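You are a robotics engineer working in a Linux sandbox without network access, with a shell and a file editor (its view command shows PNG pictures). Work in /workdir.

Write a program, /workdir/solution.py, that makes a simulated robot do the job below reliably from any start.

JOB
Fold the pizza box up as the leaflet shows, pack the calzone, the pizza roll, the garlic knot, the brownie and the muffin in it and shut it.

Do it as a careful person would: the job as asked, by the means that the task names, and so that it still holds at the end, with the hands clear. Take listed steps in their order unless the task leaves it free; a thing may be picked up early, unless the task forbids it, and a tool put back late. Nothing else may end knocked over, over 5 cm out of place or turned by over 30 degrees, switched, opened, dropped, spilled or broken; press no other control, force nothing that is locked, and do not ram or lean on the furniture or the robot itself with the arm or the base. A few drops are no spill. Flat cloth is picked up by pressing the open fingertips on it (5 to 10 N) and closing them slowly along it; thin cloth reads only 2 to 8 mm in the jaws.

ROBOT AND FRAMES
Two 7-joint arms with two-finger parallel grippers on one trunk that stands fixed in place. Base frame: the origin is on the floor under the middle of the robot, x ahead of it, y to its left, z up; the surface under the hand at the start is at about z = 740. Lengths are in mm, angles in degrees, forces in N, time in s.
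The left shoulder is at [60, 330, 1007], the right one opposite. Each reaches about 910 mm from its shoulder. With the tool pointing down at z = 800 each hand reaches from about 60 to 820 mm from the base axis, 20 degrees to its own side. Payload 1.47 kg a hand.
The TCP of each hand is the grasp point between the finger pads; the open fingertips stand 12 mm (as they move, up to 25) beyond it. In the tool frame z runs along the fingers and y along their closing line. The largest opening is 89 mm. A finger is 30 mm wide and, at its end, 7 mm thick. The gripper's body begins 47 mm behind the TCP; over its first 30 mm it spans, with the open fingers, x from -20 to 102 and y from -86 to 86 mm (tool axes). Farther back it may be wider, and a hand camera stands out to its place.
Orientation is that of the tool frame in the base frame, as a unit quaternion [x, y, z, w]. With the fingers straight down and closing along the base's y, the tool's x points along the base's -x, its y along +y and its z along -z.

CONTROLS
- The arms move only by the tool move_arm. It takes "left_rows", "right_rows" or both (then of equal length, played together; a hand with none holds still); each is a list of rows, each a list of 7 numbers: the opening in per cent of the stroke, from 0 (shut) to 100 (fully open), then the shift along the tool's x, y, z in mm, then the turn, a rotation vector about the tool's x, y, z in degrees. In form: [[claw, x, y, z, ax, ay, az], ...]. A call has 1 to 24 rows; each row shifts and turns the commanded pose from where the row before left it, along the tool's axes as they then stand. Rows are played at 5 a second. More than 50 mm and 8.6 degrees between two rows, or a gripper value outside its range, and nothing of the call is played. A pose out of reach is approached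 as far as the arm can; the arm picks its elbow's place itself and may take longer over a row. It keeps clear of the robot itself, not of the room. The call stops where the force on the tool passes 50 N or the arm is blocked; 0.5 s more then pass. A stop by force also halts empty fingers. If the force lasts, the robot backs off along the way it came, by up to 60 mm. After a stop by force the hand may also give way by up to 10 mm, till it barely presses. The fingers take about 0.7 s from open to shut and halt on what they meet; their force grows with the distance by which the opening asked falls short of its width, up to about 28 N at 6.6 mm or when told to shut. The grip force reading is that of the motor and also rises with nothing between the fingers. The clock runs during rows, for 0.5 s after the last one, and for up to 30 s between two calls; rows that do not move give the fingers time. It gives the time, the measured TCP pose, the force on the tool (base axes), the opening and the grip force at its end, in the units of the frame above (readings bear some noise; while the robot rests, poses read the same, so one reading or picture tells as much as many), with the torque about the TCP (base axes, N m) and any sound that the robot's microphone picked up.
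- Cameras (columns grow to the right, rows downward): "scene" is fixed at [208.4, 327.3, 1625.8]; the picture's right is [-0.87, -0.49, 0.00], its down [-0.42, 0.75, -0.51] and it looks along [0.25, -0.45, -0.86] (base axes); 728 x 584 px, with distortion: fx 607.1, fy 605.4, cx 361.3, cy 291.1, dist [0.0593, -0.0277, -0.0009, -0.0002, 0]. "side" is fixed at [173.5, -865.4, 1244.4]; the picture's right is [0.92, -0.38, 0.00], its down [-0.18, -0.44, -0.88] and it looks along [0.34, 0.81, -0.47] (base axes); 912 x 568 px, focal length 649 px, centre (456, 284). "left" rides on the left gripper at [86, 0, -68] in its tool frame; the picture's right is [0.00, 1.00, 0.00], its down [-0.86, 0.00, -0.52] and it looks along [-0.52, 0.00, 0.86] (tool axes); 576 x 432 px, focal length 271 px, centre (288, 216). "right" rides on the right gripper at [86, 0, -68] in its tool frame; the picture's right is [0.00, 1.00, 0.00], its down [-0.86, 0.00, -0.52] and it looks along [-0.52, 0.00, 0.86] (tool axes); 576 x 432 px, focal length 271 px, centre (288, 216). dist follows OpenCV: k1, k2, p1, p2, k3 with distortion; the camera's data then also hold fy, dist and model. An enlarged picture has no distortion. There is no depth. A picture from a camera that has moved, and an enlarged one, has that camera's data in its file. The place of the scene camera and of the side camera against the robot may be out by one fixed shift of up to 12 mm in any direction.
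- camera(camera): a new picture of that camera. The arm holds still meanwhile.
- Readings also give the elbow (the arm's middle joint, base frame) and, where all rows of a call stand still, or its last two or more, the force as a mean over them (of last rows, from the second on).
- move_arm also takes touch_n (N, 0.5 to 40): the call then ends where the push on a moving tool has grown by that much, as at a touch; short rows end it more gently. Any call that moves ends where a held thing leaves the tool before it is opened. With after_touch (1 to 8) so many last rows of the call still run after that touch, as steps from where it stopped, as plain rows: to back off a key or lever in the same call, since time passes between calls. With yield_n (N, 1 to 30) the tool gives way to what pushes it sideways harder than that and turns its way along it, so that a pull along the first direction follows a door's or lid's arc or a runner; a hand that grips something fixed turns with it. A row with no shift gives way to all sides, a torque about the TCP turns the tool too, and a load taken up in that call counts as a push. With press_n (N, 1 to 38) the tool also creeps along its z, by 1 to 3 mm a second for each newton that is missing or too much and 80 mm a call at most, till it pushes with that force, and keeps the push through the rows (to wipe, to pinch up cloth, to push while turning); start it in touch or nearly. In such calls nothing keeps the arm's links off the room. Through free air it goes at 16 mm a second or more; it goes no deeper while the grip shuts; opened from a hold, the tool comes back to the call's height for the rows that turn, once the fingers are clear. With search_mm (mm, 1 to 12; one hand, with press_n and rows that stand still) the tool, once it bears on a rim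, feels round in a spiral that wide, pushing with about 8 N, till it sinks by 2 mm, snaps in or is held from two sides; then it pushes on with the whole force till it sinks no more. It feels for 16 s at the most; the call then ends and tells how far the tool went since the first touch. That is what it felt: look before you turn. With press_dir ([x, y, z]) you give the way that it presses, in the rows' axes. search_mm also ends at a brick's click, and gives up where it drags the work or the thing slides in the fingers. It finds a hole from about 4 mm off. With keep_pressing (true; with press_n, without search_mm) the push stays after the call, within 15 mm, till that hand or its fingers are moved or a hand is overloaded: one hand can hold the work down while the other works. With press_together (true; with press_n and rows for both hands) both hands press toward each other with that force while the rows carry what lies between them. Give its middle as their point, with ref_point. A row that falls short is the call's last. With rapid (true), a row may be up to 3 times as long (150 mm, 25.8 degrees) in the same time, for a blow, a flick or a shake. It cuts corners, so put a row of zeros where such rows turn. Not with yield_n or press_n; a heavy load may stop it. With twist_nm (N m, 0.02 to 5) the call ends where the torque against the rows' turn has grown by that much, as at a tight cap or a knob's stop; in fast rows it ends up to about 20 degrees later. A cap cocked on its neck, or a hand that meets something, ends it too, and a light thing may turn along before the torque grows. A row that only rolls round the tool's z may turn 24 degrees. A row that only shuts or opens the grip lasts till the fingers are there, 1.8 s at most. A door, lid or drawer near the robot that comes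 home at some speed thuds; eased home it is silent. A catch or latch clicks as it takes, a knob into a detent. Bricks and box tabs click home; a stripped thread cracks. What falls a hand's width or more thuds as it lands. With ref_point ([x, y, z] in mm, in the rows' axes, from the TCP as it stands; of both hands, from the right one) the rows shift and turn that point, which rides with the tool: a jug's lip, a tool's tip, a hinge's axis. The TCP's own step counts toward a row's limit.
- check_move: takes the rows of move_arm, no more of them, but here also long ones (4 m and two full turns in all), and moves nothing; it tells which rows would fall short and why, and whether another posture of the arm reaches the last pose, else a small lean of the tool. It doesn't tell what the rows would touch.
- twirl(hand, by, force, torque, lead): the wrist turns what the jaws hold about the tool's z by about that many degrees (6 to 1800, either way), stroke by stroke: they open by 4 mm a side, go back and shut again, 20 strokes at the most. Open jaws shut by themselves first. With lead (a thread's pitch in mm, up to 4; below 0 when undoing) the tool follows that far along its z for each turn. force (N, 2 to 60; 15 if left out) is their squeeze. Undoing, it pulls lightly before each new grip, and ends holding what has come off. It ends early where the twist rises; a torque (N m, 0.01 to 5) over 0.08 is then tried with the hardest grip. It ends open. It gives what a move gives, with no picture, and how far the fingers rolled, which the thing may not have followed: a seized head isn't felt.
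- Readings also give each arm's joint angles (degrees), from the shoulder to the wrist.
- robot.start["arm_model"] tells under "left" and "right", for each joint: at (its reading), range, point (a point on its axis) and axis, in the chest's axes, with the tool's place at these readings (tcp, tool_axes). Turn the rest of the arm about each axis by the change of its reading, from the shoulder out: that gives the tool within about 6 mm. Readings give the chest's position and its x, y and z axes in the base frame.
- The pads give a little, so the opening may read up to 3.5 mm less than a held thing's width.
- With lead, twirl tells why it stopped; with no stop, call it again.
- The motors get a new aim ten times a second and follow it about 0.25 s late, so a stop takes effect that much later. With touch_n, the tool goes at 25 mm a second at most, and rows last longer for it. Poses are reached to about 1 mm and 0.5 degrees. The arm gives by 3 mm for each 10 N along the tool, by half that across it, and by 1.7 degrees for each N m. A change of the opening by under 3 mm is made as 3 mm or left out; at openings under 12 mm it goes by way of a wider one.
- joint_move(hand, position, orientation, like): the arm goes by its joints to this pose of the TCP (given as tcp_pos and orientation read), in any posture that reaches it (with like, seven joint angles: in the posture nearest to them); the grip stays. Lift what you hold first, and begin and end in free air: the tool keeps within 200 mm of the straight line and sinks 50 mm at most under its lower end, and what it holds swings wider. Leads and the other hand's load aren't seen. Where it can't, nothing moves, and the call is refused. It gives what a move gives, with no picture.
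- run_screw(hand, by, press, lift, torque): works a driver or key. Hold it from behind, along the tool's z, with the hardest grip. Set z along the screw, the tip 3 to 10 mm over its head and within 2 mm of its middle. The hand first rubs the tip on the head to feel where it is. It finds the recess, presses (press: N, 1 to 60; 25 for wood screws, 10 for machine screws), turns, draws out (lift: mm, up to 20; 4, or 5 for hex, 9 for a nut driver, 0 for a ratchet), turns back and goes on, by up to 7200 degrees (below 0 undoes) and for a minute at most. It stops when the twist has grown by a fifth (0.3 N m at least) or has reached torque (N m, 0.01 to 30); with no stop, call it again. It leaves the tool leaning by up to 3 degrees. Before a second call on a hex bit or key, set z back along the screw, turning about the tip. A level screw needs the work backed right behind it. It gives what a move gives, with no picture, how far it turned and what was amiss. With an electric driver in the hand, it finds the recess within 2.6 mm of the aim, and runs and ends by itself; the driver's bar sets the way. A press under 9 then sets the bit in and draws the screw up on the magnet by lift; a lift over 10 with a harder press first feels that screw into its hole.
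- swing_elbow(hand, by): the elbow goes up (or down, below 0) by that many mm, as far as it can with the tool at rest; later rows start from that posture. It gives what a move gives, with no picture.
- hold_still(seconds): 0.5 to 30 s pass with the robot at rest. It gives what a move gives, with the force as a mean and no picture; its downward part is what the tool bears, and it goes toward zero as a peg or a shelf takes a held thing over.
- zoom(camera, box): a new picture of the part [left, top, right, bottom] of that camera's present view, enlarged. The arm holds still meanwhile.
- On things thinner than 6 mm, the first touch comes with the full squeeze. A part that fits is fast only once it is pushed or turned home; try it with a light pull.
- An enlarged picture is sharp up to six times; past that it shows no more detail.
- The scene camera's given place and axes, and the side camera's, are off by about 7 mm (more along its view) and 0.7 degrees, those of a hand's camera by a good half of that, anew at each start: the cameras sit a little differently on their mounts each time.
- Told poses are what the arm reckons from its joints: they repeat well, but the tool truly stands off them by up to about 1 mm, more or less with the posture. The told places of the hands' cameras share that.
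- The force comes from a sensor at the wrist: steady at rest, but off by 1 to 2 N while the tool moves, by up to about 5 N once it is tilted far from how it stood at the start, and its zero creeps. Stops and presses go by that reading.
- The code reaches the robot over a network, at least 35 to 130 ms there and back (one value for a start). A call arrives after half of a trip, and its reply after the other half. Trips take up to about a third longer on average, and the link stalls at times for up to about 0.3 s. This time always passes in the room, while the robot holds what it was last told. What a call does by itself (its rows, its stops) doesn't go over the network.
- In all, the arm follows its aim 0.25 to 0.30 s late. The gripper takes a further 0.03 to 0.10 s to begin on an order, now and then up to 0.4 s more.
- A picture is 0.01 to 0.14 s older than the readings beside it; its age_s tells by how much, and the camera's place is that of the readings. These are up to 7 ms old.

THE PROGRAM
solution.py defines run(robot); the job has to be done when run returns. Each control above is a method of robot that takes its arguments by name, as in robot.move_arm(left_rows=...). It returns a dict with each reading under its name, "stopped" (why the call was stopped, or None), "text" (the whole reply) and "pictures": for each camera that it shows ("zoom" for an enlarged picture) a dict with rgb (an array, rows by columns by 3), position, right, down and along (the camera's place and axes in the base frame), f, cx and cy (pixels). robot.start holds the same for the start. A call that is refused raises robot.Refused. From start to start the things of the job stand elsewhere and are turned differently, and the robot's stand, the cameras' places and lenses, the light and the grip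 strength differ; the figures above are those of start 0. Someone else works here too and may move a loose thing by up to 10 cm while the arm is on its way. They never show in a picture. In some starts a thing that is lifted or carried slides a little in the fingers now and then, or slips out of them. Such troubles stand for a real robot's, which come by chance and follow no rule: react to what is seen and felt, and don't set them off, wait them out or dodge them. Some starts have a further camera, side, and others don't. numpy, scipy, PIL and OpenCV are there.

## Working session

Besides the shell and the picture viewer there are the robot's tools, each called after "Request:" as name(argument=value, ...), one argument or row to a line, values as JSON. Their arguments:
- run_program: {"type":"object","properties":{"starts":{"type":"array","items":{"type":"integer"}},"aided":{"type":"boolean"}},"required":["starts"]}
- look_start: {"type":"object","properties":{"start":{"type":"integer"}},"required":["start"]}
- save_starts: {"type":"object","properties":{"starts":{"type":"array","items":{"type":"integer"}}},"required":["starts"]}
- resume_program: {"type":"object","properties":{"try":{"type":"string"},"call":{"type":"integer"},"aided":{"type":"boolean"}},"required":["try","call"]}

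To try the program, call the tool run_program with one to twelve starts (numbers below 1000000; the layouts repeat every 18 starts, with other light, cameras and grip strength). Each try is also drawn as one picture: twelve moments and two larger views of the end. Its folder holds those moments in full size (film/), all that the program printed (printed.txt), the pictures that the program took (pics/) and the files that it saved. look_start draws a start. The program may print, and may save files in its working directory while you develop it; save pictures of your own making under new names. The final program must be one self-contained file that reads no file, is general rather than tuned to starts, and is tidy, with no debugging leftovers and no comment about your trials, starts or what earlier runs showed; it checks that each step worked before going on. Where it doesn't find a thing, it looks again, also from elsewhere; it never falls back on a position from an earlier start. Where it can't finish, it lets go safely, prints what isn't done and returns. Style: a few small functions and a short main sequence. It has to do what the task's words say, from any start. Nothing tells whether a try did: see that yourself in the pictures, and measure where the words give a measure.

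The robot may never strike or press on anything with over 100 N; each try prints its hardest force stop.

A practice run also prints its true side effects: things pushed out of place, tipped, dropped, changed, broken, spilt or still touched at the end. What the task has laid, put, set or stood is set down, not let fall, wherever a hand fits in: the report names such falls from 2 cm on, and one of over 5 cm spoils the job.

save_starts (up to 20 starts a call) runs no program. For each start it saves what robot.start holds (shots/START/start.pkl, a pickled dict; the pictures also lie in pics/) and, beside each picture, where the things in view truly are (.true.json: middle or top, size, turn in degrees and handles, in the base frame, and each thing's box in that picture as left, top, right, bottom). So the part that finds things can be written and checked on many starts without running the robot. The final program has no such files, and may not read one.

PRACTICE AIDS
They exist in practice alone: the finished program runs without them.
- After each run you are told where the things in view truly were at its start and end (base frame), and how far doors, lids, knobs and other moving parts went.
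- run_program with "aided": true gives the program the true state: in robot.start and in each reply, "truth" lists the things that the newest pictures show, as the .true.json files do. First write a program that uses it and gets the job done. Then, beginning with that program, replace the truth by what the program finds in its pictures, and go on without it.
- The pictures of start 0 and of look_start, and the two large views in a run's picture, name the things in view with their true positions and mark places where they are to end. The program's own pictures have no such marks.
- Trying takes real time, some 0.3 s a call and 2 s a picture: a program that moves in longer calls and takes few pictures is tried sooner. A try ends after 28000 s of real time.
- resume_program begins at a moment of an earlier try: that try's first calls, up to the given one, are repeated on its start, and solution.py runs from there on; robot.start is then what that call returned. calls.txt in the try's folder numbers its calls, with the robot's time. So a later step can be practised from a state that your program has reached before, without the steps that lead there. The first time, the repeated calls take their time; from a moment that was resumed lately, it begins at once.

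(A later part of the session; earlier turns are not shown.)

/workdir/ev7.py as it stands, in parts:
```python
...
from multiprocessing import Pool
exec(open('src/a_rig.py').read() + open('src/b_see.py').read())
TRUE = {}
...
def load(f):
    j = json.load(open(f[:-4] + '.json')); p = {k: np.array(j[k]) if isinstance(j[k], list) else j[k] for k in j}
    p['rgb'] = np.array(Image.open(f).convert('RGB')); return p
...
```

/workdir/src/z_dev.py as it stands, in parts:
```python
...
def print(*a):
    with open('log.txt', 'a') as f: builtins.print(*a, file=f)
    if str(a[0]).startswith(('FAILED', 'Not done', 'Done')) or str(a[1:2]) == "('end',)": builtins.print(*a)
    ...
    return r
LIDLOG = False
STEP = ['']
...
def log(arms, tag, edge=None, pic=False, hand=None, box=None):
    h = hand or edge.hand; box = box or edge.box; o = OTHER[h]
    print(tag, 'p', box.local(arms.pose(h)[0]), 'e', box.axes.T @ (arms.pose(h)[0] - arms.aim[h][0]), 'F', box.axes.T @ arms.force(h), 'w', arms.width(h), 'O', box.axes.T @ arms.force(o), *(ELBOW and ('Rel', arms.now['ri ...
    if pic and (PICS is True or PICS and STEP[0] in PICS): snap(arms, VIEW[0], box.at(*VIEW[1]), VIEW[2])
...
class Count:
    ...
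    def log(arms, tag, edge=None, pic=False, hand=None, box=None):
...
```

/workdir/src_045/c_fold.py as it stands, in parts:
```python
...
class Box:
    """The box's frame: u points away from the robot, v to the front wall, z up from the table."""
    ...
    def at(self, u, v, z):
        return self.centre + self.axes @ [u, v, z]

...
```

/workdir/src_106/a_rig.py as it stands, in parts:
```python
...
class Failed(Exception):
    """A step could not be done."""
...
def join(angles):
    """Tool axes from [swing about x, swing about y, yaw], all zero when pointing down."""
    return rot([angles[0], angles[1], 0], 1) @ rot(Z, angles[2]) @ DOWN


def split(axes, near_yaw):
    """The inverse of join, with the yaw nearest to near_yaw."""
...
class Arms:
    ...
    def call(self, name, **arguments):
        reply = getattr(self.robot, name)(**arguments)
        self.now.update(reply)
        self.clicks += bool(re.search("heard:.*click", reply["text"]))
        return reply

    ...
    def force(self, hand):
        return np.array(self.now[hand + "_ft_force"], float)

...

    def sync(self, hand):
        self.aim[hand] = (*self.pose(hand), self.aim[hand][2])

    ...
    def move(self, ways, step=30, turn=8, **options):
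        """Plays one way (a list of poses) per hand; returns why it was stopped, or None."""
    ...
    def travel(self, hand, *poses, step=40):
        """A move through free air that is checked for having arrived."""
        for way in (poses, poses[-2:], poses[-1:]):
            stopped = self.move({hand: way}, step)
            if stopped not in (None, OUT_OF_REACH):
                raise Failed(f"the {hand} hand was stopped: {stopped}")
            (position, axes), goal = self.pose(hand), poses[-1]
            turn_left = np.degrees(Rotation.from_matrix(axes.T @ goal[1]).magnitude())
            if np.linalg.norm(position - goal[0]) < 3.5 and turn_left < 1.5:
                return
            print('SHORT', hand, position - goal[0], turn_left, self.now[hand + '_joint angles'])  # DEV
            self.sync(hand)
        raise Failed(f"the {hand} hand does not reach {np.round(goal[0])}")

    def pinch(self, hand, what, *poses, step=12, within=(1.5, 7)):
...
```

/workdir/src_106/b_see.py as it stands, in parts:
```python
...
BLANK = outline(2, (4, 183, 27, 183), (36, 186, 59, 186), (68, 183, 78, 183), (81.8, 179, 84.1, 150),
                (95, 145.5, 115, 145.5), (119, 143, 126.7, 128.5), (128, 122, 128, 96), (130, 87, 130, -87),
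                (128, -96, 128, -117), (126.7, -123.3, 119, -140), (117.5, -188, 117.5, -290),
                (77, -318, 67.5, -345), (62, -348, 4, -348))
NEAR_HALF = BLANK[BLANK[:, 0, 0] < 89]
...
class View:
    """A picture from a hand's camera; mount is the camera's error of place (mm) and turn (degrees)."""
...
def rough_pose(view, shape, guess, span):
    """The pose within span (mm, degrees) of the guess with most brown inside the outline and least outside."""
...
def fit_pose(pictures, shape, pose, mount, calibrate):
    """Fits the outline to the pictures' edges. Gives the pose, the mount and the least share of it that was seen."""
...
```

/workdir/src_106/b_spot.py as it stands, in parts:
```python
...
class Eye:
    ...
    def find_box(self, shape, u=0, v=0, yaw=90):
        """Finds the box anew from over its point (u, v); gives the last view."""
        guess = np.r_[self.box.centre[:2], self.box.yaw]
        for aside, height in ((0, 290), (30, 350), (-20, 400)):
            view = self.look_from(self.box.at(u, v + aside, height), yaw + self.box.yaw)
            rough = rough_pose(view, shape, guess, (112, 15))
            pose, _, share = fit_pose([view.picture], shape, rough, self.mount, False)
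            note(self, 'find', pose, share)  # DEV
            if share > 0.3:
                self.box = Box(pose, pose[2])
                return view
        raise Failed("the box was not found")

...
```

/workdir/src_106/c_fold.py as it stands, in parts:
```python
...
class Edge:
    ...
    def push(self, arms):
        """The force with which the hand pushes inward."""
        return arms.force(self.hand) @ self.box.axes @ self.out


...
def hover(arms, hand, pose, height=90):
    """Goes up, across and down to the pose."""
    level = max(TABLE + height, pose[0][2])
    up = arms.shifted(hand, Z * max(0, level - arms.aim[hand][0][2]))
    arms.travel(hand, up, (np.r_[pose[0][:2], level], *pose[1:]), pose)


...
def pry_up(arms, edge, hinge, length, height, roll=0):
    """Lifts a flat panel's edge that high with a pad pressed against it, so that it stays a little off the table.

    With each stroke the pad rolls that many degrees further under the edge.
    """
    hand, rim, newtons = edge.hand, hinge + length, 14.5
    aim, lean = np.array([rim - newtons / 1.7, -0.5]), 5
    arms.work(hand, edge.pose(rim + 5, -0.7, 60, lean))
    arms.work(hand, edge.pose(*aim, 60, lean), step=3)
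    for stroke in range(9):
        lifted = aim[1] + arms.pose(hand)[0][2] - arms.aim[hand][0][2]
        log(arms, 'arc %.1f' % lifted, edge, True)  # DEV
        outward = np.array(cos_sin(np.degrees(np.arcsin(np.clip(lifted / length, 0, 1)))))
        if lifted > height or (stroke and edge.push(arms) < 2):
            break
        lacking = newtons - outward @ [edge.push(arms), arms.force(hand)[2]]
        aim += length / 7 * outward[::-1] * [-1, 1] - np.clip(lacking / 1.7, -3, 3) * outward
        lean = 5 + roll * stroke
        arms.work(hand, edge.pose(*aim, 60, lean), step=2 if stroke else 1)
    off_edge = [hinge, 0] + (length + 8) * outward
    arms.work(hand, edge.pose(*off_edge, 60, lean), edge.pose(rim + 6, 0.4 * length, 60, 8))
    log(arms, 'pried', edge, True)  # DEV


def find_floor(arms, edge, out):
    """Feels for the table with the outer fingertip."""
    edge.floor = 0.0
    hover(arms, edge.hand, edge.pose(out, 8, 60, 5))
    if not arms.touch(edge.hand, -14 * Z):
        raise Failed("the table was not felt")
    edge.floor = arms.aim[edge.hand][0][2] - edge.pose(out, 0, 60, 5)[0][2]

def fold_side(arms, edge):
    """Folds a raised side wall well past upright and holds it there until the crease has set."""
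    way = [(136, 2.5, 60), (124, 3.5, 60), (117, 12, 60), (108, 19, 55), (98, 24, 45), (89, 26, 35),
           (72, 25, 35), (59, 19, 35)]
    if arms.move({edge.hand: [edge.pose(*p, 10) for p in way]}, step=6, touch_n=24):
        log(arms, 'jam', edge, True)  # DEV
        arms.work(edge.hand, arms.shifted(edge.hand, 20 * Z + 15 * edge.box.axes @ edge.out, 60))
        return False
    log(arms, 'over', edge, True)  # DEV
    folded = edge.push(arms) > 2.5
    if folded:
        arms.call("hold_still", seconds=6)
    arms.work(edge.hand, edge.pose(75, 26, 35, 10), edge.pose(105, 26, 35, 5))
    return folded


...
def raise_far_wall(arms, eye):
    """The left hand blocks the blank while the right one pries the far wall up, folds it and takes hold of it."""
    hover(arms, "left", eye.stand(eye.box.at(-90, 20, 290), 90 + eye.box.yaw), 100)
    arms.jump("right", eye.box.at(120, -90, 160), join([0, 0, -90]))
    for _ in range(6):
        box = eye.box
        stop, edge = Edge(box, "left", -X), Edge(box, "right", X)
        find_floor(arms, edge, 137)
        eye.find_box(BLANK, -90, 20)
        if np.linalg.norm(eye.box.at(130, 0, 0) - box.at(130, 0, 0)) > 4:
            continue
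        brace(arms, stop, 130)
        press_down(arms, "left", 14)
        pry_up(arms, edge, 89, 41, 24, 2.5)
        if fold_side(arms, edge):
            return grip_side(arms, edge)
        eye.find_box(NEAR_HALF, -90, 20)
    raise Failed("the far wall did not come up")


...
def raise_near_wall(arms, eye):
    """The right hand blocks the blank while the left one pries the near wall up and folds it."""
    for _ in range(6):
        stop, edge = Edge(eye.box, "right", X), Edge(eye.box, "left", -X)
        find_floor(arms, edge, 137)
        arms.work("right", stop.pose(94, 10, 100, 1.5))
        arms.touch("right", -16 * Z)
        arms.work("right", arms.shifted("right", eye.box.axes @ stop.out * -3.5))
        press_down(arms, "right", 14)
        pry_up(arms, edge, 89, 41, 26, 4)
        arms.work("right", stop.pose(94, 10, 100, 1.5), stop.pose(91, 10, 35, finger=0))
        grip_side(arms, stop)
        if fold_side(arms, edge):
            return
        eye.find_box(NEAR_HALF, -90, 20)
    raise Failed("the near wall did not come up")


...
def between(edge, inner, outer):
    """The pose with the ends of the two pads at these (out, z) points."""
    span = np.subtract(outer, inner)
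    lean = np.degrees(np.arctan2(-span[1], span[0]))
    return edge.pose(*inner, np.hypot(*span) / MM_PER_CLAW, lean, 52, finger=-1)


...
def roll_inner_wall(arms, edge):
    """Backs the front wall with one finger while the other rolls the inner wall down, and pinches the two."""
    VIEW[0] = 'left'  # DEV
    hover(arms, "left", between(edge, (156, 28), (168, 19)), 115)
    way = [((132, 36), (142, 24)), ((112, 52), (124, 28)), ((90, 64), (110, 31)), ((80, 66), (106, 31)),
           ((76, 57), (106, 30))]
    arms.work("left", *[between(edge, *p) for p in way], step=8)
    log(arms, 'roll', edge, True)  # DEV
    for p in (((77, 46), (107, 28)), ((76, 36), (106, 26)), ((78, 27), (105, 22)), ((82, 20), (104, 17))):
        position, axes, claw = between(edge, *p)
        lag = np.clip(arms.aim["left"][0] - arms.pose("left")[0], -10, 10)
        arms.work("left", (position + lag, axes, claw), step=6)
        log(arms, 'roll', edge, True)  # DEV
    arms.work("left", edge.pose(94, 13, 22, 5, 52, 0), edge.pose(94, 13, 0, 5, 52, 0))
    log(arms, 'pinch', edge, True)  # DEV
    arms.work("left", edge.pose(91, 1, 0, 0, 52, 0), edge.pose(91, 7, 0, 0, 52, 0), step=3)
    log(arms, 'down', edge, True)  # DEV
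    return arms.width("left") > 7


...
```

View /workdir/v/a.png

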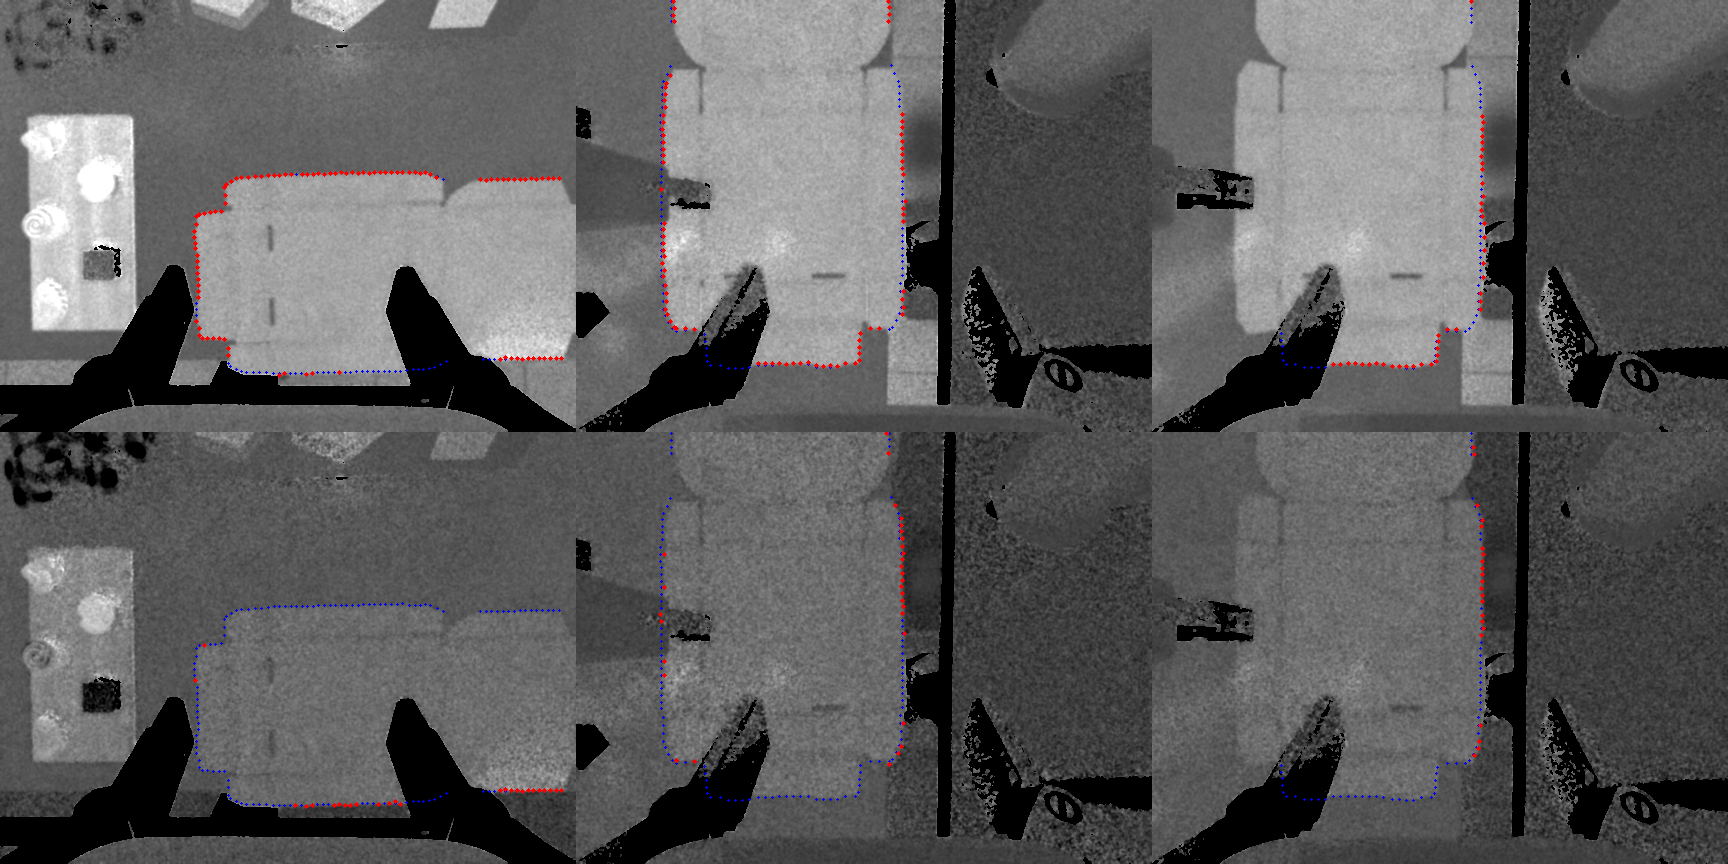

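```bash
cd /workdir && python3 - <<'E'
import re
def sub(f, a, b):
    s = open(f).read(); assert s.count(a) == 1, (f, a, s.count(a)); open(f, 'w').write(s.replace(a, b))
sub('src/b_spot.py', 'if share > 0.3:', 'if share > 0.2:')
sub('src/a_rig.py', '''            (position, axes), goal = self.pose(hand), poses[-1]
            turn_left = np.degrees(Rotation.from_matrix(axes.T @ goal[1]).magnitude())
            if np.linalg.norm(position - goal[0]) < 3.5 and turn_left < 1.5:
                return
            print('SHORT', hand, position - goal[0], turn_left, self.now[hand + '_joint angles'])  # DEV
            self.sync(hand)
        raise Failed(f"the {hand} hand does not reach {np.round(goal[0])}")
''', '''            if not self.is_at(hand, poses[-1]):
                print('   settle', hand, self.pose(hand)[0] - poses[-1][0])  # DEV
                self.call("hold_still", seconds=1)
            if self.is_at(hand, poses[-1]):
                return
            print('SHORT', hand, self.pose(hand)[0] - poses[-1][0], self.now[hand + '_joint angles'])  # DEV
            self.sync(hand)
        raise Failed(f"the {hand} hand does not reach {np.round(poses[-1][0])}")
''')
sub('src/a_rig.py', '''    def sync(self, hand):''', '''    def is_at(self, hand, goal):
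        position, axes = self.pose(hand)
        turn_left = np.degrees(Rotation.from_matrix(axes.T @ goal[1]).magnitude())
        return np.linalg.norm(position - goal[0]) < 3.5 and turn_left < 1.5

    def sync(self, hand):''')
sub('src/c_fold.py', '''    way = [(136, 2.5, 60), (124, 3.5, 60), (117, 12, 60), (108, 19, 55), (98, 24, 45), (89, 26, 35),
           (72, 25, 35), (59, 19, 35)]
''', '''    way = [(136, 1, 60), (122, 1.5, 60), (117, 11, 60), (111, 20, 55), (101, 27, 45), (89, 28, 35),
           (72, 25, 35), (59, 19, 35)]
    while STEPWISE and len(way) > 2:  # DEV
        arms.move({edge.hand: [edge.pose(*way.pop(0), 10)]}, step=6); log(arms, 'fold', edge)  # DEV
        if np.linalg.norm(arms.force(edge.hand)) > 25: break  # DEV
''')
sub('src/c_fold.py', '''    hover(arms, "left", between(edge, (156, 28), (168, 19)), 115)
    way = [((132, 36), (142, 24)), ((112, 52), (124, 28)), ((90, 64), (110, 31)), ((80, 66), (106, 31)),
           ((76, 57), (106, 30))]
''', '''    hover(arms, "left", between(edge, (171, 48), (183, 39)), 115)
    way = [((156, 28), (168, 19)), ((132, 36), (142, 24)), ((112, 52), (124, 28)), ((90, 64), (110, 31)),
           ((80, 66), (106, 31)), ((76, 57), (106, 30))]
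''')
sub('src/c_fold.py', '''        eye.find_box(BLANK, -90, 20)
        if np.linalg''', '''        eye.find_box(NEAR_HALF if tried else BLANK, -90, 20)
        if np.linalg''')
E
grep -n "STEPWISE" src/*.py | head -3; sed -i 's/^LIDLOG = False/LIDLOG = False\nSTEPWISE = True/' src/z_dev.py
cat > /tmp/e8.py <<'E'
import sys; sys.argv=['x']
exec(open('ev7.py').read().split("if __name__")[0])
np.set_printoptions(precision=2, suppress=True, linewidth=200)
out=[]
for d in sorted(sum([glob.glob(f'runs/{r}_start*') for r in ('085', '087', '090', '107')], [])):
    s = int(d.split('start')[1]); P = [load(f) for f in sorted(glob.glob(d + '/pics/*_left.png'))[1:5]]
    pose, mount, share = fit_pose(P[:3], BLANK, TRUE[s % 18], np.zeros(6), True)
    r = []
    for shape in (BLANK, NEAR_HALF):
        q, _, sh = fit_pose([P[3]], shape, rough_pose(View(P[3], mount), shape, pose, (14, 3)), mount, False)
        r += [np.linalg.norm(Box(q, q[2]).at(130, 0, 0) - Box(pose, pose[2]).at(130, 0, 0)), q[0] - TRUE[s % 18][0], sh]
    out.append(r)
    if max(r[0], r[3]) > 3: print(s, np.array(r))
A = np.array(out); print(A.mean(0), A.std(0), A.max(0), A.min(0))
E
python3 /tmp/e8.py
```

```text
src/c_fold.py:91:    while STEPWISE and len(way) > 2:  # DEV
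184 [ 3.03 -1.69  0.43  2.44 -1.05  0.31]
220 [ 3.57 -3.09  0.33  2.01 -1.41  0.29]
[ 1.21 -1.2   0.56  1.01 -1.02  0.53] [0.79 0.68 0.05 0.58 0.62 0.06] [3.57 0.68 0.6  2.44 0.9  0.57] [ 0.04 -3.09  0.33  0.04 -2.55  0.29]
```

```bash
cd /workdir && sed -i 's/eye.find_box(NEAR_HALF if tried else BLANK, -90, 20)/eye.find_box(NEAR_HALF, -90, 20)/' src/c_fold.py && ./mk.py ..raise_near_wall --nopics
```

```text
(no output)
```

Request:
run_program(
  starts=[220,197,205,209],
  aided=true,
)

```text
start 220: the program ran to its end; ended at 184 s after 126 calls; force stops 1, the hardest at 50 N; side effects: pizza box left side is still touched; picture: runs/113_start220/film.png
truly, at the start (base frame, mm): pizza box middle [351.0, -175.0, 741.0], turned -179.0 degrees; calzone middle [315.0, 192.0, 764.0], turned -89.0 degrees; pizza box inside top [351.0, -176.0, 743.0], turned -179.0 degrees; pizza roll middle [417.0, 196.0, 763.0], turned -89.0 degrees; garlic knot middle [519.0, 197.0, 763.0], turned -89.0 degrees; brownie middle [367.0, 123.0, 763.0], turned -89.0 degrees; muffin middle [469.0, 124.0, 766.0], turned -89.0 degrees; pizza box left front ear middle [459.0, -55.0, 741.0], turned to -0.0 degrees (shut 90.0, open 0.0); pizza box left side middle [462.0, -172.0, 741.0], turned to 0.0 degrees (shut 90.0, open 0.0); pizza box front wall middle [349.0, -59.0, 741.0], turned to -0.0 degrees (shut 90.0, open 0.0); pizza box wall top middle [348.0, -34.0, 741.0], turned to 0.0 degrees (shut 90.0, open 0.0); pizza box inner wall middle [348.0, -10.0, 741.0], turned to 0.0 degrees (shut 90.0, open 0.0); pizza box left back ear middle [464.0, -287.0, 741.0], turned to 0.0 degrees (shut 90.0, open 0.0); pizza box back wall middle [354.0, -290.0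, 741.0], turned to -0.0 degrees (shut 90.0, open 0.0); pizza box right front ear middle [238.0, -59.0, 741.0], turned to -0.0 degrees (shut 90.0, open 0.0); pizza box right side middle [240.0, -177.0, 741.0], turned to 0.0 degrees (shut 90.0, open 0.0)
truly, at the end (base frame, mm): pizza box middle [444.0, -160.0, 742.0], turned 175.0 degrees; calzone middle [315.0, 192.0, 764.0], turned -89.0 degrees; pizza box inside top [444.0, -162.0, 743.0], turned 175.0 degrees; garlic knot middle [519.0, 197.0, 763.0], turned -89.0 degrees; muffin middle [469.0, 124.0, 766.0], turned -89.0 degrees; pizza box left side middle [533.0, -168.0, 763.0], turned to 89.8 degrees (shut 90.0, open 0.0); pizza box right side middle [352.0, -152.0, 763.0], turned to 80.5 degrees (shut 90.0, open 0.0); pizza box left back ear middle [523.0, -282.0, 763.0], turned to -0.9 degrees (shut 90.0, open 0.0); pizza box left front ear middle [544.0, -50.0, 763.0], turned to -0.9 degrees (shut 90.0, open 0.0); pizza box right back ear middle [342.0, -266.0, 763.0], turned to -1.0 degrees (shut 90.0, open 0.0); pizza box right front ear middle [362.0, -34.0, 763.0], turned to -1.0 degrees (shut 90.0, open 0.0); pizza box front wall middle [455.0, -45.0, 742.0], turned to 0.1 degrees (shut 90.0, open 0.0); pizza box back wall middle [434.0, -275.0, 741.0], turned to -0.0 degrees (shut 90.0, open 0.0); pizza box wall top middle [457.0, -20.0, 742.0], turned to -0.0 degrees (shut 90.0, open 0.0); pizza box inner wall middle [459.0, 5.0, 742.0], turned to -0.0 degrees (shut 90.0, open 0.0); pizza box leaflet middle [750.0, -191.0, 873.0], turned -88.0 degrees
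truly, parts that move: pizza box left front ear turns from 90 (shut) to 0 (open) degrees: -0 at the start, -4.4 to -0 on the way, -0.9 at the end; pizza box left side turns from 90 (shut) to 0 (open) degrees: 0 at the start, 0 to 136.5 on the way, 89.8 at the end; pizza box front wall turns from 90 (shut) to 0 (open) degrees: -0 at the start, -0 to 0.1 on the way, 0.1 at the end; pizza box wall top turns from 90 (shut) to 0 (open) degrees: 0 at the start, 0 to 0 on the way, -0 at the end; pizza box inner wall turns from 90 (shut) to 0 (open) degrees: 0 at the start, 0 to 0 on the way, -0 at the end; pizza box left back ear turns from 90 (shut) to 0 (open) degrees: 0 at the start, -4.4 to 0 on the way, -0.9 at the end; pizza box back wall turns from 90 (shut) to 0 (open) degrees: -0 at the start, -0.6 to 0.8 on the way, -0 at the end; pizza box right front ear turns from 90 (shut) to 0 (open) degrees: -0 at the start, -4.7 to 0.1 on the way, -1 at the end
== end call 126 t 184.1

start 197: the program ran to its end; ended at 116 s after 72 calls; force stops 0; side effects: pizza box left side is still touched; picture: runs/113_start197/film.png
truly, at the start (base frame, mm): pizza box middle [379.0, -92.0, 741.0], turned -178.0 degrees; calzone middle [333.0, 203.0, 764.0], turned -88.0 degrees; pizza box inside top [379.0, -93.0, 743.0], turned -178.0 degrees; pizza roll middle [434.0, 210.0, 763.0], turned -88.0 degrees; garlic knot middle [536.0, 212.0, 763.0], turned -88.0 degrees; brownie middle [385.0, 136.0, 763.0], turned -88.0 degrees; muffin middle [487.0, 139.0, 766.0], turned -88.0 degrees; pizza box left side middle [490.0, -87.0, 741.0], turned to 0.0 degrees (shut 90.0, open 0.0); bread board middle [435.0, 174.0, 746.0], turned -88.0 degrees;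 pizza box left back ear middle [494.0, -202.0, 741.0], turned to 0.0 degrees (shut 90.0, open 0.0); pizza box back wall middle [384.0, -207.0, 741.0], turned to -0.0 degrees (shut 90.0, open 0.0); pizza box left front ear middle [485.0, 31.0, 741.0], turned to -0.0 degrees (shut 90.0, open 0.0); pizza box front wall middle [374.0, 24.0, 741.0], turned to -0.0 degrees (shut 90.0, open 0.0); pizza box right side middle [269.0, -96.0, 741.0], turned to 0.0 degrees (shut 90.0, open 0.0); pizza box right back ear middle [274.0, -211.0, 741.0], turned to 0.0 degrees (shut 90.0, open 0.0); pizza box left lid wing middle [490.0, -317.0, 741.0], turned to 0.0 degrees (shut 90.0, open 0.0)
truly, at the end (base frame, mm): pizza box middle [429.0, -159.0, 742.0], turned 175.0 degrees; calzone middle [333.0, 203.0, 764.0], turned -88.0 degrees; pizza box inside top [429.0, -160.0, 743.0], turned 175.0 degrees; pizza roll middle [434.0, 210.0, 763.0], turned -88.0 degrees; garlic knot middle [536.0, 212.0, 763.0], turned -88.0 degrees; brownie middle [385.0, 136.0, 763.0], turned -88.0 degrees; pizza box left side middle [518.0, -166.0, 763.0], turned to 89.8 degrees (shut 90.0, open 0.0); pizza box right side middle [337.0, -151.0, 763.0], turned to 80.0 degrees (shut 90.0, open 0.0); pizza box left back ear middle [508.0, -281.0, 763.0], turned to -1.1 degrees (shut 90.0, open 0.0); pizza box left front ear middle [528.0, -49.0, 763.0], turned to -1.1 degrees (shut 90.0, open 0.0); pizza box right back ear middle [327.0, -265.0, 763.0], turned to -1.0 degrees (shut 90.0, open 0.0); pizza box right front ear middle [346.0, -33.0, 763.0], turned to -1.0 degrees (shut 90.0, open 0.0); pizza box front wall middle [439.0, -43.0, 742.0], turned to 0.0 degrees (shut 90.0, open 0.0); pizza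 box back wall middle [419.0, -274.0, 742.0], turned to -0.1 degrees (shut 90.0, open 0.0); pizza box wall top middle [441.0, -18.0, 742.0], turned to 0.0 degrees (shut 90.0, open 0.0); pizza box inner wall middle [443.0, 6.0, 742.0], turned to -0.0 degrees (shut 90.0, open 0.0)
truly, parts that move: pizza box left side turns from 90 (shut) to 0 (open) degrees: 0 at the start, 0 to 135.9 on the way, 89.8 at the end; pizza box left back ear turns from 90 (shut) to 0 (open) degrees: 0 at the start, -3.1 to 0 on the way, -1.1 at the end; pizza box back wall turns from 90 (shut) to 0 (open) degrees: -0 at the start, -0.3 to 0.5 on the way, -0.1 at the end; pizza box left front ear turns from 90 (shut) to 0 (open) degrees: -0 at the start, -3.2 to -0 on the way, -1.1 at the end; pizza box front wall turns from 90 (shut) to 0 (open) degrees: -0 at the start, -0 to 0.1 on the way, 0 at the end; pizza box right side turns from 90 (shut) to 0 (open) degrees: 0 at the start, 0 to 137 on the way, 80 at the end; pizza box right back ear turns from 90 (shut) to 0 (open) degrees: 0 at the start, -3.8 to 0.1 on the way, -1 at the end; pizza box left lid wing turns from 90 (shut) to 0 (open) degrees: 0 at the start, 0 to 0 on the way, 0 at the end
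== end call 72 t 116.4

start 205: the program ran to its end; ended at 117 s after 71 calls; force stops 0; side effects: pizza box left side is still touched; picture: runs/113_start205/film.png
truly, at the start (base frame, mm): pizza box middle [450.0, -160.0, 741.0], turned 170.0 degrees; calzone middle [325.0, 204.0, 764.0], turned -87.0 degrees; pizza box inside top [450.0, -161.0, 743.0], turned 170.0 degrees; pizza roll middle [427.0, 213.0, 763.0], turned -87.0 degrees; garlic knot middle [529.0, 218.0, 763.0], turned -87.0 degrees; brownie middle [379.0, 138.0, 763.0], turned -87.0 degrees; muffin middle [481.0, 144.0, 766.0], turned -87.0 degrees; bread board middle [429.0, 177.0, 746.0], turned -87.0 degrees; pizza box right front ear middle [361.0, -25.0, 741.0], turned to -0.0 degrees (shut 90.0, open 0.0); pizza box right side middle [341.0, -141.0, 741.0], turned to 0.0 degrees (shut 90.0, open 0.0); pizza box front wall middle [470.0, -46.0, 741.0], turned to -0.0 degrees (shut 90.0, open 0.0); pizza box wall top middle [474.0, -21.0, 741.0], turned to 0.0 degrees (shut 90.0, open 0.0); pizza box inner wall middle [478.0, 3.0, 741.0], turned to 0.0 degrees (shut 90.0, open 0.0); pizza box right back ear middle [322.0, -254.0, 741.0], turned to 0.0 degrees (shut 90.0, open 0.0); pizza box left front ear middle [579.0, -62.0, 741.0], turned to -0.0 degrees (shut 90.0, open 0.0); pizza box back wall middle [430.0, -274.0, 741.0], turned to -0.0 degrees (shut 90.0, open 0.0)
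truly, at the end (base frame, mm): pizza box middle [428.0, -156.0, 742.0], turned 174.0 degrees; calzone middle [325.0, 204.0, 764.0], turned -87.0 degrees; pizza box inside top [428.0, -157.0, 743.0], turned 174.0 degrees; pizza roll middle [427.0, 213.0, 763.0], turned -87.0 degrees; garlic knot middle [529.0, 218.0, 763.0], turned -87.0 degrees; brownie middle [379.0, 138.0, 763.0], turned -87.0 degrees; muffin middle [481.0, 144.0, 766.0], turned -87.0 degrees; pizza box left side middle [516.0, -165.0, 763.0], turned to 89.8 degrees (shut 90.0, open 0.0); pizza box right side middle [336.0, -146.0, 763.0], turned to 80.6 degrees (shut 90.0, open 0.0); pizza box left back ear middle [505.0, -279.0, 763.0], turned to -1.1 degrees (shut 90.0, open 0.0); pizza box right back ear middle [324.0, -261.0, 763.0], turned to -1.1 degrees (shut 90.0, open 0.0); pizza box left front ear middle [529.0, -47.0, 763.0], turned to -1.1 degrees (shut 90.0, open 0.0); pizza box right front ear middle [347.0, -29.0, 763.0], turned to -0.9 degrees (shut 90.0, open 0.0); pizza box back wall middle [416.0, -271.0, 742.0], turned to 0.1 degrees (shut 90.0, open 0.0); pizza box front wall middle [439.0, -40.0, 742.0], turned to 0.1 degrees (shut 90.0, open 0.0); pizza box wall top middle [442.0, -16.0, 742.0], turned to -0.0 degrees (shut 90.0, open 0.0)
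truly, parts that move: pizza box right front ear turns from 90 (shut) to 0 (open) degrees: -0 at the start, -5 to -0 on the way, -0.9 at the end; pizza box right side turns from 90 (shut) to 0 (open) degrees: 0 at the start, 0 to 138 on the way, 80.6 at the end; pizza box front wall turns from 90 (shut) to 0 (open) degrees: -0 at the start, -0 to 0.1 on the way, 0.1 at the end; pizza box wall top turns from 90 (shut) to 0 (open) degrees: 0 at the start, 0 to 0 on the way, -0 at the end; pizza box inner wall turns from 90 (shut) to 0 (open) degrees: 0 at the start, 0 to 0 on the way, -0 at the end; pizza box right back ear turns from 90 (shut) to 0 (open) degrees: 0 at the start, -5.2 to 0.1 on the way, -1.1 at the end; pizza box left front ear turns from 90 (shut) to 0 (open) degrees: -0 at the start, -3.3 to -0 on the way, -1.1 at the end; pizza box back wall turns from 90 (shut) to 0 (open) degrees: -0 at the start, -0.3 to 0.4 on the way, 0.1 at the end
== end call 71 t 116.5

start 209: the program ran to its end; ended at 113 s after 73 calls; force stops 0; side effects: pizza box left side is still touched; picture: runs/113_start209/film.png
truly, at the start (base frame, mm): pizza box middle [474.0, -133.0, 741.0], turned 159.0 degrees; calzone middle [303.0, 183.0, 764.0], turned -71.0 degrees; pizza box inside top [473.0, -134.0, 743.0], turned 159.0 degrees; pizza roll middle [398.0, 219.0, 763.0], turned -71.0 degrees; garlic knot middle [495.0, 252.0, 763.0], turned -71.0 degrees; brownie middle [373.0, 134.0, 763.0], turned -71.0 degrees; muffin middle [470.0, 167.0, 766.0], turned -71.0 degrees; bread board middle [410.0, 185.0, 746.0], turned -71.0 degrees; pizza box right side middle [371.0, -93.0, 741.0], turned to 0.0 degrees (shut 90.0, open 0.0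); pizza box right front ear middle [413.0, 17.0, 741.0], turned to -0.0 degrees (shut 90.0, open 0.0); pizza box front wall middle [515.0, -25.0, 741.0], turned to -0.0 degrees (shut 90.0, open 0.0); pizza box right back ear middle [330.0, -201.0, 741.0], turned to 0.0 degrees (shut 90.0, open 0.0); pizza box wall top middle [524.0, -1.0, 741.0], turned to 0.0 degrees (shut 90.0, open 0.0); pizza box inner wall middle [533.0, 22.0, 741.0], turned to 0.0 degrees (shut 90.0, open 0.0); pizza box back wall middle [433.0, -241.0, 741.0], turned to -0.0 degrees (shut 90.0, open 0.0); dishtowel middle [677.0, 156.0, 768.0], its own corners [[634.0, 176.0, 741.0], [664.0, 237.0, 766.0], [632.0, 220.0, 768.0], [717.0, 38.0, 754.0]], 16% lying open
truly, at the end (base frame, mm): pizza box middle [428.0, -156.0, 742.0], turned 175.0 degrees; calzone middle [303.0, 183.0, 764.0], turned -71.0 degrees; pizza box inside top [428.0, -158.0, 743.0], turned 175.0 degrees; pizza roll middle [398.0, 219.0, 763.0], turned -71.0 degrees; brownie middle [373.0, 134.0, 763.0], turned -71.0 degrees; pizza box left side middle [517.0, -164.0, 763.0], turned to 89.7 degrees (shut 90.0, open 0.0); pizza box right side middle [336.0, -149.0, 763.0], turned to 80.5 degrees (shut 90.0, open 0.0); pizza box left back ear middle [507.0, -279.0, 763.0], turned to -0.9 degrees (shut 90.0, open 0.0); pizza box right back ear middle [326.0, -263.0, 763.0], turned to -0.9 degrees (shut 90.0, open 0.0); pizza box left front ear middle [527.0, -47.0, 763.0], turned to -0.9 degrees (shut 90.0, open 0.0); pizza box right front ear middle [345.0, -31.0, 763.0], turned to -1.0 degrees (shut 90.0, open 0.0); pizza box back wall middle [418.0, -272.0, 742.0], turned to 0.0 degrees (shut 90.0, open 0.0); pizza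 box front wall middle [438.0, -41.0, 742.0], turned to 0.1 degrees (shut 90.0, open 0.0); pizza box wall top middle [440.0, -16.0, 742.0], turned to -0.0 degrees (shut 90.0, open 0.0); pizza box inner wall middle [442.0, 8.0, 742.0], turned to -0.0 degrees (shut 90.0, open 0.0); pizza box left lid wing middle [509.0, -393.0, 742.0], turned to 0.0 degrees (shut 90.0, open 0.0)
truly, parts that move: pizza box right side turns from 90 (shut) to 0 (open) degrees: 0 at the start, 0 to 137.7 on the way, 80.5 at the end; pizza box right front ear turns from 90 (shut) to 0 (open) degrees: -0 at the start, -4.6 to 0.2 on the way, -1 at the end; pizza box front wall turns from 90 (shut) to 0 (open) degrees: -0 at the start, -0 to 0.3 on the way, 0.1 at the end; pizza box right back ear turns from 90 (shut) to 0 (open) degrees: 0 at the start, -4.8 to 0.1 on the way, -0.9 at the end; pizza box wall top turns from 90 (shut) to 0 (open) degrees: 0 at the start, 0 to 0 on the way, -0 at the end; pizza box inner wall turns from 90 (shut) to 0 (open) degrees: 0 at the start, 0 to 0 on the way, -0 at the end; pizza box back wall turns from 90 (shut) to 0 (open) degrees: -0 at the start, -0.2 to 0.2 on the way, 0 at the end; pizza box lid flap turns from 90 (shut) to 0 (open) degrees: 0 at the start, 0 to 0 on the way, 0 at the end
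== end call 73 t 112.6
```

```bash
cd /workdir && for s in 220 197 205 209; do echo "## $s"; sed -n '/== raise_far_wall/,$p' runs/113_start$s/log.txt | grep -v "^ *bw" | python3 -c "
import sys,re
t=sys.stdin.read()
t=re.sub(r'(-?\d+\.\d*)',lambda m:str(round(float(m[1]))),t); t=re.sub(r' +',' ',t).replace('[ ','[').replace(' ]',']')
L=t.split('\n'); out=[]
for i,l in enumerate(L):
    if l.startswith('arc') and L[i+1].startswith('arc') and i+2<len(L) and L[i+2].startswith('arc') and L[i-1].startswith('arc'): continue
    if l.startswith('pried'): continue
    out.append(l[:110])
print('\n'.join(out))"; done
```

```text
## 220
== raise_far_wall call 10 t 20
 find [349 -176 1] share 0 ('err', array([-2, -1, 0]))
arc 0 p [101 -1 25] e [4 -1 1] F [10 -1 0] w 55 O [-6 1 9]
arc 12 p [98 -2 38] e [6 -2 1] F [12 -1 -2] w 56 O [-10 2 11]
arc 15 p [88 0 42] e [-2 0 -1] F [-2 0 -1] w 54 O [-2 -1 6]
fold p [113 1 28] e [-1 1 0] F [0 0 0] w 54 O [-3 0 7]
fold p [104 0 30] e [5 0 1] F [8 0 -1] w 55 O [-6 1 8]
fold p [100 -1 39] e [6 -1 1] F [11 0 -2] w 56 O [-8 1 8]
fold p [90 0 46] e [0 0 -1] F [0 0 0] w 49 O [-2 -1 6]
fold p [85 0 54] e [0 0 -1] F [0 0 0] w 40 O [-2 0 6]
fold p [78 0 56] e [0 0 0] F [0 0 0] w 31 O [-2 0 6]
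over p [48 0 47] e [0 0 0] F [0 0 0] w 31 O [-2 0 6]
 find [349 -176 0] share 0 ('err', array([-2, -1, -1]))
 find [348 -176 0] share 0 ('err', array([-3 , -1, -1]))
arc 1 p [102 -2 26] e [5 -2 1] F [9 -1 0] w 55 O [-6 1 8]
arc 23 p [93 -2 51] e [7 -2 3] F [12 -2 2] w 55 O [-10 2 9]
arc 26 p [87 -1 54] e [5 -1 2] F [9 0 2] w 55 O [-10 2 9]
fold p [113 0 28] e [0 0 0] F [0 0 0] w 53 O [-4 0 8]
fold p [102 0 30] e [3 0 2] F [4 1 0] w 54 O [-3 -1 7]
fold p [97 0 38] e [2 0 0] F [4 1 -1] w 54 O [-3 -1 7]
fold p [94 0 47] e [2 0 0] F [5 0 -2] w 50 O [-4 0 7]
fold p [88 0 55] e [2 0 0] F [4 1 -2] w 41 O [-4 0 8]
fold p [81 0 56] e [3 0 1] F [6 0 -1] w 32 O [-4 0 7]
over p [54 0 50] e [6 0 3] F [9 0 3] w 32 O [-5 0 7]
 after ([350, -176, 742], -180, 0) ls=90
== draw_home call 64 t 98
 find [430 -156 -5] share 1 ('err', array([-1, 0 , 0]))
 after ([431, -156, 742], 175, 0) ls=90
== raise_near_wall call 69 t 104
arc 0 p [-106 -1 24] e [-9 -1 0] F [-13 4 4] w 55 O [7 -1 8]
arc 17 p [-101 -1 46] e [-10 -1 -4] F [-14 2 -2] w 56 O [10 0 7]
arc 26 p [-89 0 56] e [0 0 0] F [-1 0 -1] w 54 O [4 -1 8]
fold p [-114 0 28] e [0 0 0] F [0 0 0] w 54 O [0 0 0]
fold p [-104 -1 27] e [-5 -1 -1] F [-7 0 0] w 55 O [6 0 0]
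fold p [-101 -1 35] e [-7 -1 -3] F [-10 0 -1] w 56 O [9 0 0]
fold p [-100 -2 44] e [-9 -2 -3] F [-13 0 0] w 52 O [12 -1 -1]
fold p [-99 -3 51] e [-14 -3 -3] F [-18 1 1] w 43 O [18 -2 -2]
fold p [-90 -4 58] e [-12 -4 3] F [-19 3 11] w 34 O [20 -2 -1]
jam p [-86 -4 60] e [0 0 0] F [-4 0 0] w 44 O [3 -1 0]
 find [445 -160 -5] share 0 ('err', array([2, -1, 0]))
arc 0 p [-104 -1 25] e [-8 -1 1] F [-14 4 6] w 53 O [7 -1 10]
arc 26 p [-86 0 57] e [-3 0 -1] F [-7 0 -3] w 54 O [2 -1 10]
arc 28 p [-82 -1 61] e [-3 -1 -1] F [-8 0 -3] w 54 O [4 0 10]
STOPPED stopped in row 3 (right hand): the held thing left the tool; the commanded pose is now the measured on
fold p [-113 0 28] e [0 0 0] F [-1 0 0] w 53 O [0 0 1]
fold p [-100 0 28] e [-1 0 0] F [-1 0 0] w 53 O [-1 0 0]
fold p [-95 0 38] e [0 0 0] F [-2 0 -1] w 53 O [1 0 0]
fold p [-92 0 47] e [-1 0 0] F [-3 0 -1] w 51 O [2 0 1]
fold p [-87 0 54] e [-2 0 -1] F [-5 0 0] w 40 O [4 0 0]
fold p [-81 0 55] e [-3 0 0] F [-6 0 0] w 32 O [5 0 0]
over p [-53 -2 47] e [-5 -2 1] F [-10 0 3] w 32 O [9 0 0]
 after ([444, -160, 742], 175, 0) ls=90 rs=80
== end call 126 t 184

## 197
== raise_far_wall call 10 t 21
 find [378 -92 2] share 1 ('err', array([-1, 0, 0]))
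arc 1 p [103 -2 26] e [6 -2 1] F [11 0 0] w 55 O [-6 0 12]
arc 17 p [100 -2 45] e [8 -2 1] F [14 -1 -1] w 56 O [-10 1 13]
arc 21 p [90 0 50] e [0 0 0] F [0 0 0] w 53 O [-5 0 10]
fold p [114 0 28] e [0 0 0] F [0 0 0] w 53 O [-5 0 10]
fold p [105 0 31] e [5 0 2] F [8 1 0] w 55 O [-5 0 11]
fold p [101 0 40] e [6 0 2] F [12 0 0] w 56 O [-6 0 11]
fold p [98 -1 49] e [7 -1 2] F [10 -1 0] w 51 O [-6 0 12]
fold p [90 0 57] e [5 0 2] F [7 -1 2] w 42 O [-6 0 12]
fold p [81 0 57] e [3 0 1] F [6 0 1] w 32 O [-6 0 12]
over p [54 0 50] e [6 0 3] F [8 1 3] w 33 O [-6 0 12]
 after ([380, -94, 741], -178, 0) ls=90
== draw_home call 39 t 68
 find [430 -158 -5] share 1 ('err', array([-2, 0 , 0]))
 after ([432, -158, 742], 175, 0) ls=90
== raise_near_wall call 44 t 74
arc 0 p [-106 -1 24] e [-9 -1 1] F [-14 3 5] w 55 O [8 0 8]
arc 25 p [-99 -2 55] e [-9 -2 -1] F [-13 2 2] w 56 O [12 0 6]
arc 30 p [-96 -2 61] e [-10 -2 1] F [-14 3 6] w 56 O [12 0 6]
fold p [-114 0 28] e [0 0 0] F [0 0 0] w 53 O [0 0 0]
fold p [-104 -1 28] e [-4 -1 0] F [-5 0 1] w 54 O [4 -1 0]
fold p [-100 -1 36] e [-5 -1 -1] F [-6 0 0] w 54 O [6 -1 0]
fold p [-97 -2 46] e [-6 -2 -1] F [-8 0 1] w 51 O [7 -1 0]
fold p [-91 -2 54] e [-6 -2 0] F [-7 0 1] w 41 O [7 0 0]
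fold p [-82 -2 56] e [-4 -2 1] F [-6 0 2] w 32 O [6 -1 0]
over p [-55 -3 47] e [-7 -3 1] F [-9 1 4] w 33 O [7 -1 0]
 after ([429, -159, 742], 175, 0) ls=90 rs=80
== end call 72 t 116

## 205
== raise_far_wall call 10 t 24
 find [448 -161 -10] share 1 ('err', array([-2, -1, 0]))
arc 0 p [103 -2 26] e [6 -2 1] F [12 0 0] w 56 O [-6 0 11]
arc 16 p [100 -3 44] e [8 -3 0] F [14 0 -2] w 56 O [-10 2 12]
arc 20 p [90 0 49] e [0 0 -1] F [0 1 0] w 54 O [-5 0 10]
fold p [113 0 29] e [0 0 0] F [0 0 0] w 54 O [-4 0 10]
fold p [105 0 31] e [5 0 2] F [9 1 0] w 55 O [-4 -1 10]
fold p [101 -1 41] e [6 -1 2] F [11 1 0] w 56 O [-6 0 10]
fold p [98 -2 50] e [7 -2 2] F [10 0 0] w 51 O [-7 0 10]
fold p [91 -1 58] e [5 -1 2] F [8 -1 2] w 41 O [-7 0 11]
fold p [80 0 57] e [2 0 1] F [6 1 -1] w 32 O [-7 0 11]
over p [53 0 50] e [5 0 3] F [8 1 2] w 32 O [-7 0 11]
 after ([448, -162, 741], 169, 0) ls=90
== draw_home call 39 t 70
 find [429 -158 -6] share 1 ('err', array([-1, -1 , 0]))
 after ([430, -157, 742], 175, 0) ls=90
== raise_near_wall call 44 t 75
arc 0 p [-106 -1 25] e [-9 -1 0] F [-14 4 5] w 54 O [8 0 8]
arc 19 p [-100 -1 48] e [-9 -1 -2] F [-13 2 -1] w 56 O [11 0 7]
arc 26 p [-89 0 57] e [0 0 0] F [1 1 0] w 54 O [4 -1 9]
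fold p [-114 0 28] e [0 0 0] F [0 0 0] w 54 O [0 0 0]
fold p [-104 0 28] e [-5 0 -1] F [-6 1 1] w 55 O [6 0 0]
fold p [-102 -1 35] e [-7 -1 -3] F [-9 1 0] w 55 O [9 0 0]
fold p [-101 -1 44] e [-10 -1 -3] F [-12 1 1] w 52 O [12 -1 -1]
fold p [-99 -2 51] e [-14 -2 -4] F [-17 2 2] w 43 O [18 -1 -2]
fold p [-82 -1 55] e [-4 -1 0] F [-5 0 2] w 32 O [6 0 -1]
over p [-54 -2 48] e [-6 -2 1] F [-9 2 5] w 33 O [8 -1 -1]
 after ([428, -156, 742], 174, 0) ls=90 rs=81
== end call 71 t 116

## 209
== raise_far_wall call 10 t 19
 find [473 -133 -21] share 1 ('err', array([-1, 0, 0]))
arc 0 p [103 -2 25] e [7 -2 1] F [11 0 0] w 56 O [-6 0 10]
arc 23 p [97 -2 51] e [9 -2 2] F [14 0 1] w 56 O [-10 1 12]
arc 28 p [94 -2 57] e [9 -2 3] F [14 -1 4] w 56 O [-9 1 12]
fold p [114 1 28] e [0 1 0] F [0 0 1] w 54 O [-4 0 10]
fold p [104 0 30] e [4 0 1] F [6 1 0] w 54 O [-4 0 10]
fold p [99 0 38] e [5 0 0] F [8 1 0] w 55 O [-4 0 10]
fold p [96 -1 48] e [4 -1 0] F [8 1 0] w 50 O [-5 0 10]
fold p [90 0 56] e [4 0 1] F [6 1 1] w 41 O [-4 0 10]
fold p [82 -1 56] e [4 -1 1] F [6 0 1] w 32 O [-4 0 10]
over p [55 0 49] e [7 0 2] F [10 0 2] w 33 O [-4 0 10]
 after ([472, -135, 742], 159, 0) ls=90
== draw_home call 40 t 66
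 find [429 -157 -5] share 1 ('err', array([-1, 1, 0]))
 after ([430, -158, 742], 175, 0) ls=90
== raise_near_wall call 45 t 71
arc 0 p [-105 -1 25] e [-8 -1 0] F [-14 4 5] w 54 O [7 -1 8]
arc 24 p [-98 -1 56] e [-9 -1 -1] F [-14 2 2] w 56 O [12 -1 6]
arc 30 p [-95 -1 63] e [-8 -1 1] F [-14 4 5] w 55 O [12 -1 6]
fold p [-113 1 28] e [1 1 0] F [0 0 0] w 53 O [0 0 1]
fold p [-103 0 29] e [-4 0 0] F [-6 1 2] w 54 O [5 0 0]
fold p [-99 0 37] e [-4 0 -2] F [-7 1 0] w 54 O [6 0 0]
fold p [-96 -1 47] e [-5 -1 -1] F [-8 1 1] w 50 O [8 0 0]
fold p [-90 -1 54] e [-4 -1 -1] F [-7 1 2] w 41 O [7 0 0]
fold p [-82 -1 56] e [-4 -1 0] F [-6 0 1] w 32 O [5 0 0]
over p [-53 -2 48] e [-5 -2 1] F [-9 1 4] w 33 O [7 0 0]
 after ([428, -156, 742], 175, 0) ls=90 rs=80
== end call 73 t 113
```

```bash
cd /workdir && python3 - <<'E'
def sub(f, a, b):
    s = open(f).read(); assert s.count(a) == 1, (f, a, s.count(a)); open(f, 'w').write(s.replace(a, b))
f = 'src/c_fold.py'
sub(f, '''    With each stroke the pad rolls that many degrees further under the edge.
''', '''    With each stroke the pad rolls that many degrees further under the edge. Tells whether it stayed on the edge.
''')
sub(f, '''        if lifted > height or (stroke and edge.push(arms) < 2):
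            break
''', '''        slipped = stroke > 0 and edge.push(arms) < 2
        if slipped or lifted > height:
            break
''')
sub(f, '''    log(arms, 'pried', edge, True)  # DEV
''', '''    log(arms, 'pried', edge, True)  # DEV
    return not slipped


def pry_side(arms, edge, height, roll):
    """Pries a side wall up, again if the pad came off early: a wall that lies low wedges against the finger."""
    for _ in range(3):
        if pry_up(arms, edge, 89, 41, height, roll):
            return
''')
sub(f, "pry_up(arms, edge, 89, 41, 24, 2.5)", "pry_side(arms, edge, 24, 2.5)")
sub(f, "pry_up(arms, edge, 89, 41, 26, 4)", "pry_side(arms, edge, 26, 4)")
E
cat > short.sh <<'E'
#!/bin/bash
# short.sh run : side wall summary
for d in runs/$(printf %03d $1)_*; do echo -n "${d##*start}: "; python3 - $d/log.txt <<'P'
import sys,re
L=open(sys.argv[1]).read().split('\n'); out=[]
F=lambda l: [round(float(x)) for x in re.search(r' F \[([^\]]*)\]',l)[1].split()]
for i,l in enumerate(L):
    if l.startswith('== '): 
        if 'fold_ears' in l: break
        out.append('|')
    if l.startswith('pried'):
        a=next(x for x in L[i::-1] if x.startswith('arc')); out.append('pry%d%s'%(round(float(a.split()[1])),'' if abs(F(a)[0])>=2 else 'x'))
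    if l.startswith('fold'): out.append(str(abs(F(l)[0])))
    if l.startswith(('jam','over')): out.append(l[:4].strip()+str(abs(F(l)[0])))
    if l.startswith(('FAILED','SHORT','   settle')): out.append(l[:40])
print(' '.join(out))
P
done
E
chmod +x short.sh; ./short.sh 113; ./mk.py ..raise_near_wall --nopics
```

```text
197: | | pry21x 0 8 12 10 7 6 over8 | | pry30 0 5 6 8 7 6 over9 |
205: | | pry20x 0 9 11 10 8 6 over8 | | pry26x 0 6 9 12 17 5 over9 |
209: | | pry28 0 6 8 8 6 6 over10 | | pry30 0 6 7 8 7 6 over9 |
220: | | pry15 0 8 11 0 0 0 over0 pry26 0 4 4 5 4 6 over9 | | pry26x 0 7 10 13 18 19 jam4 pry28 1 1 2 3 5 6 over10 |
```

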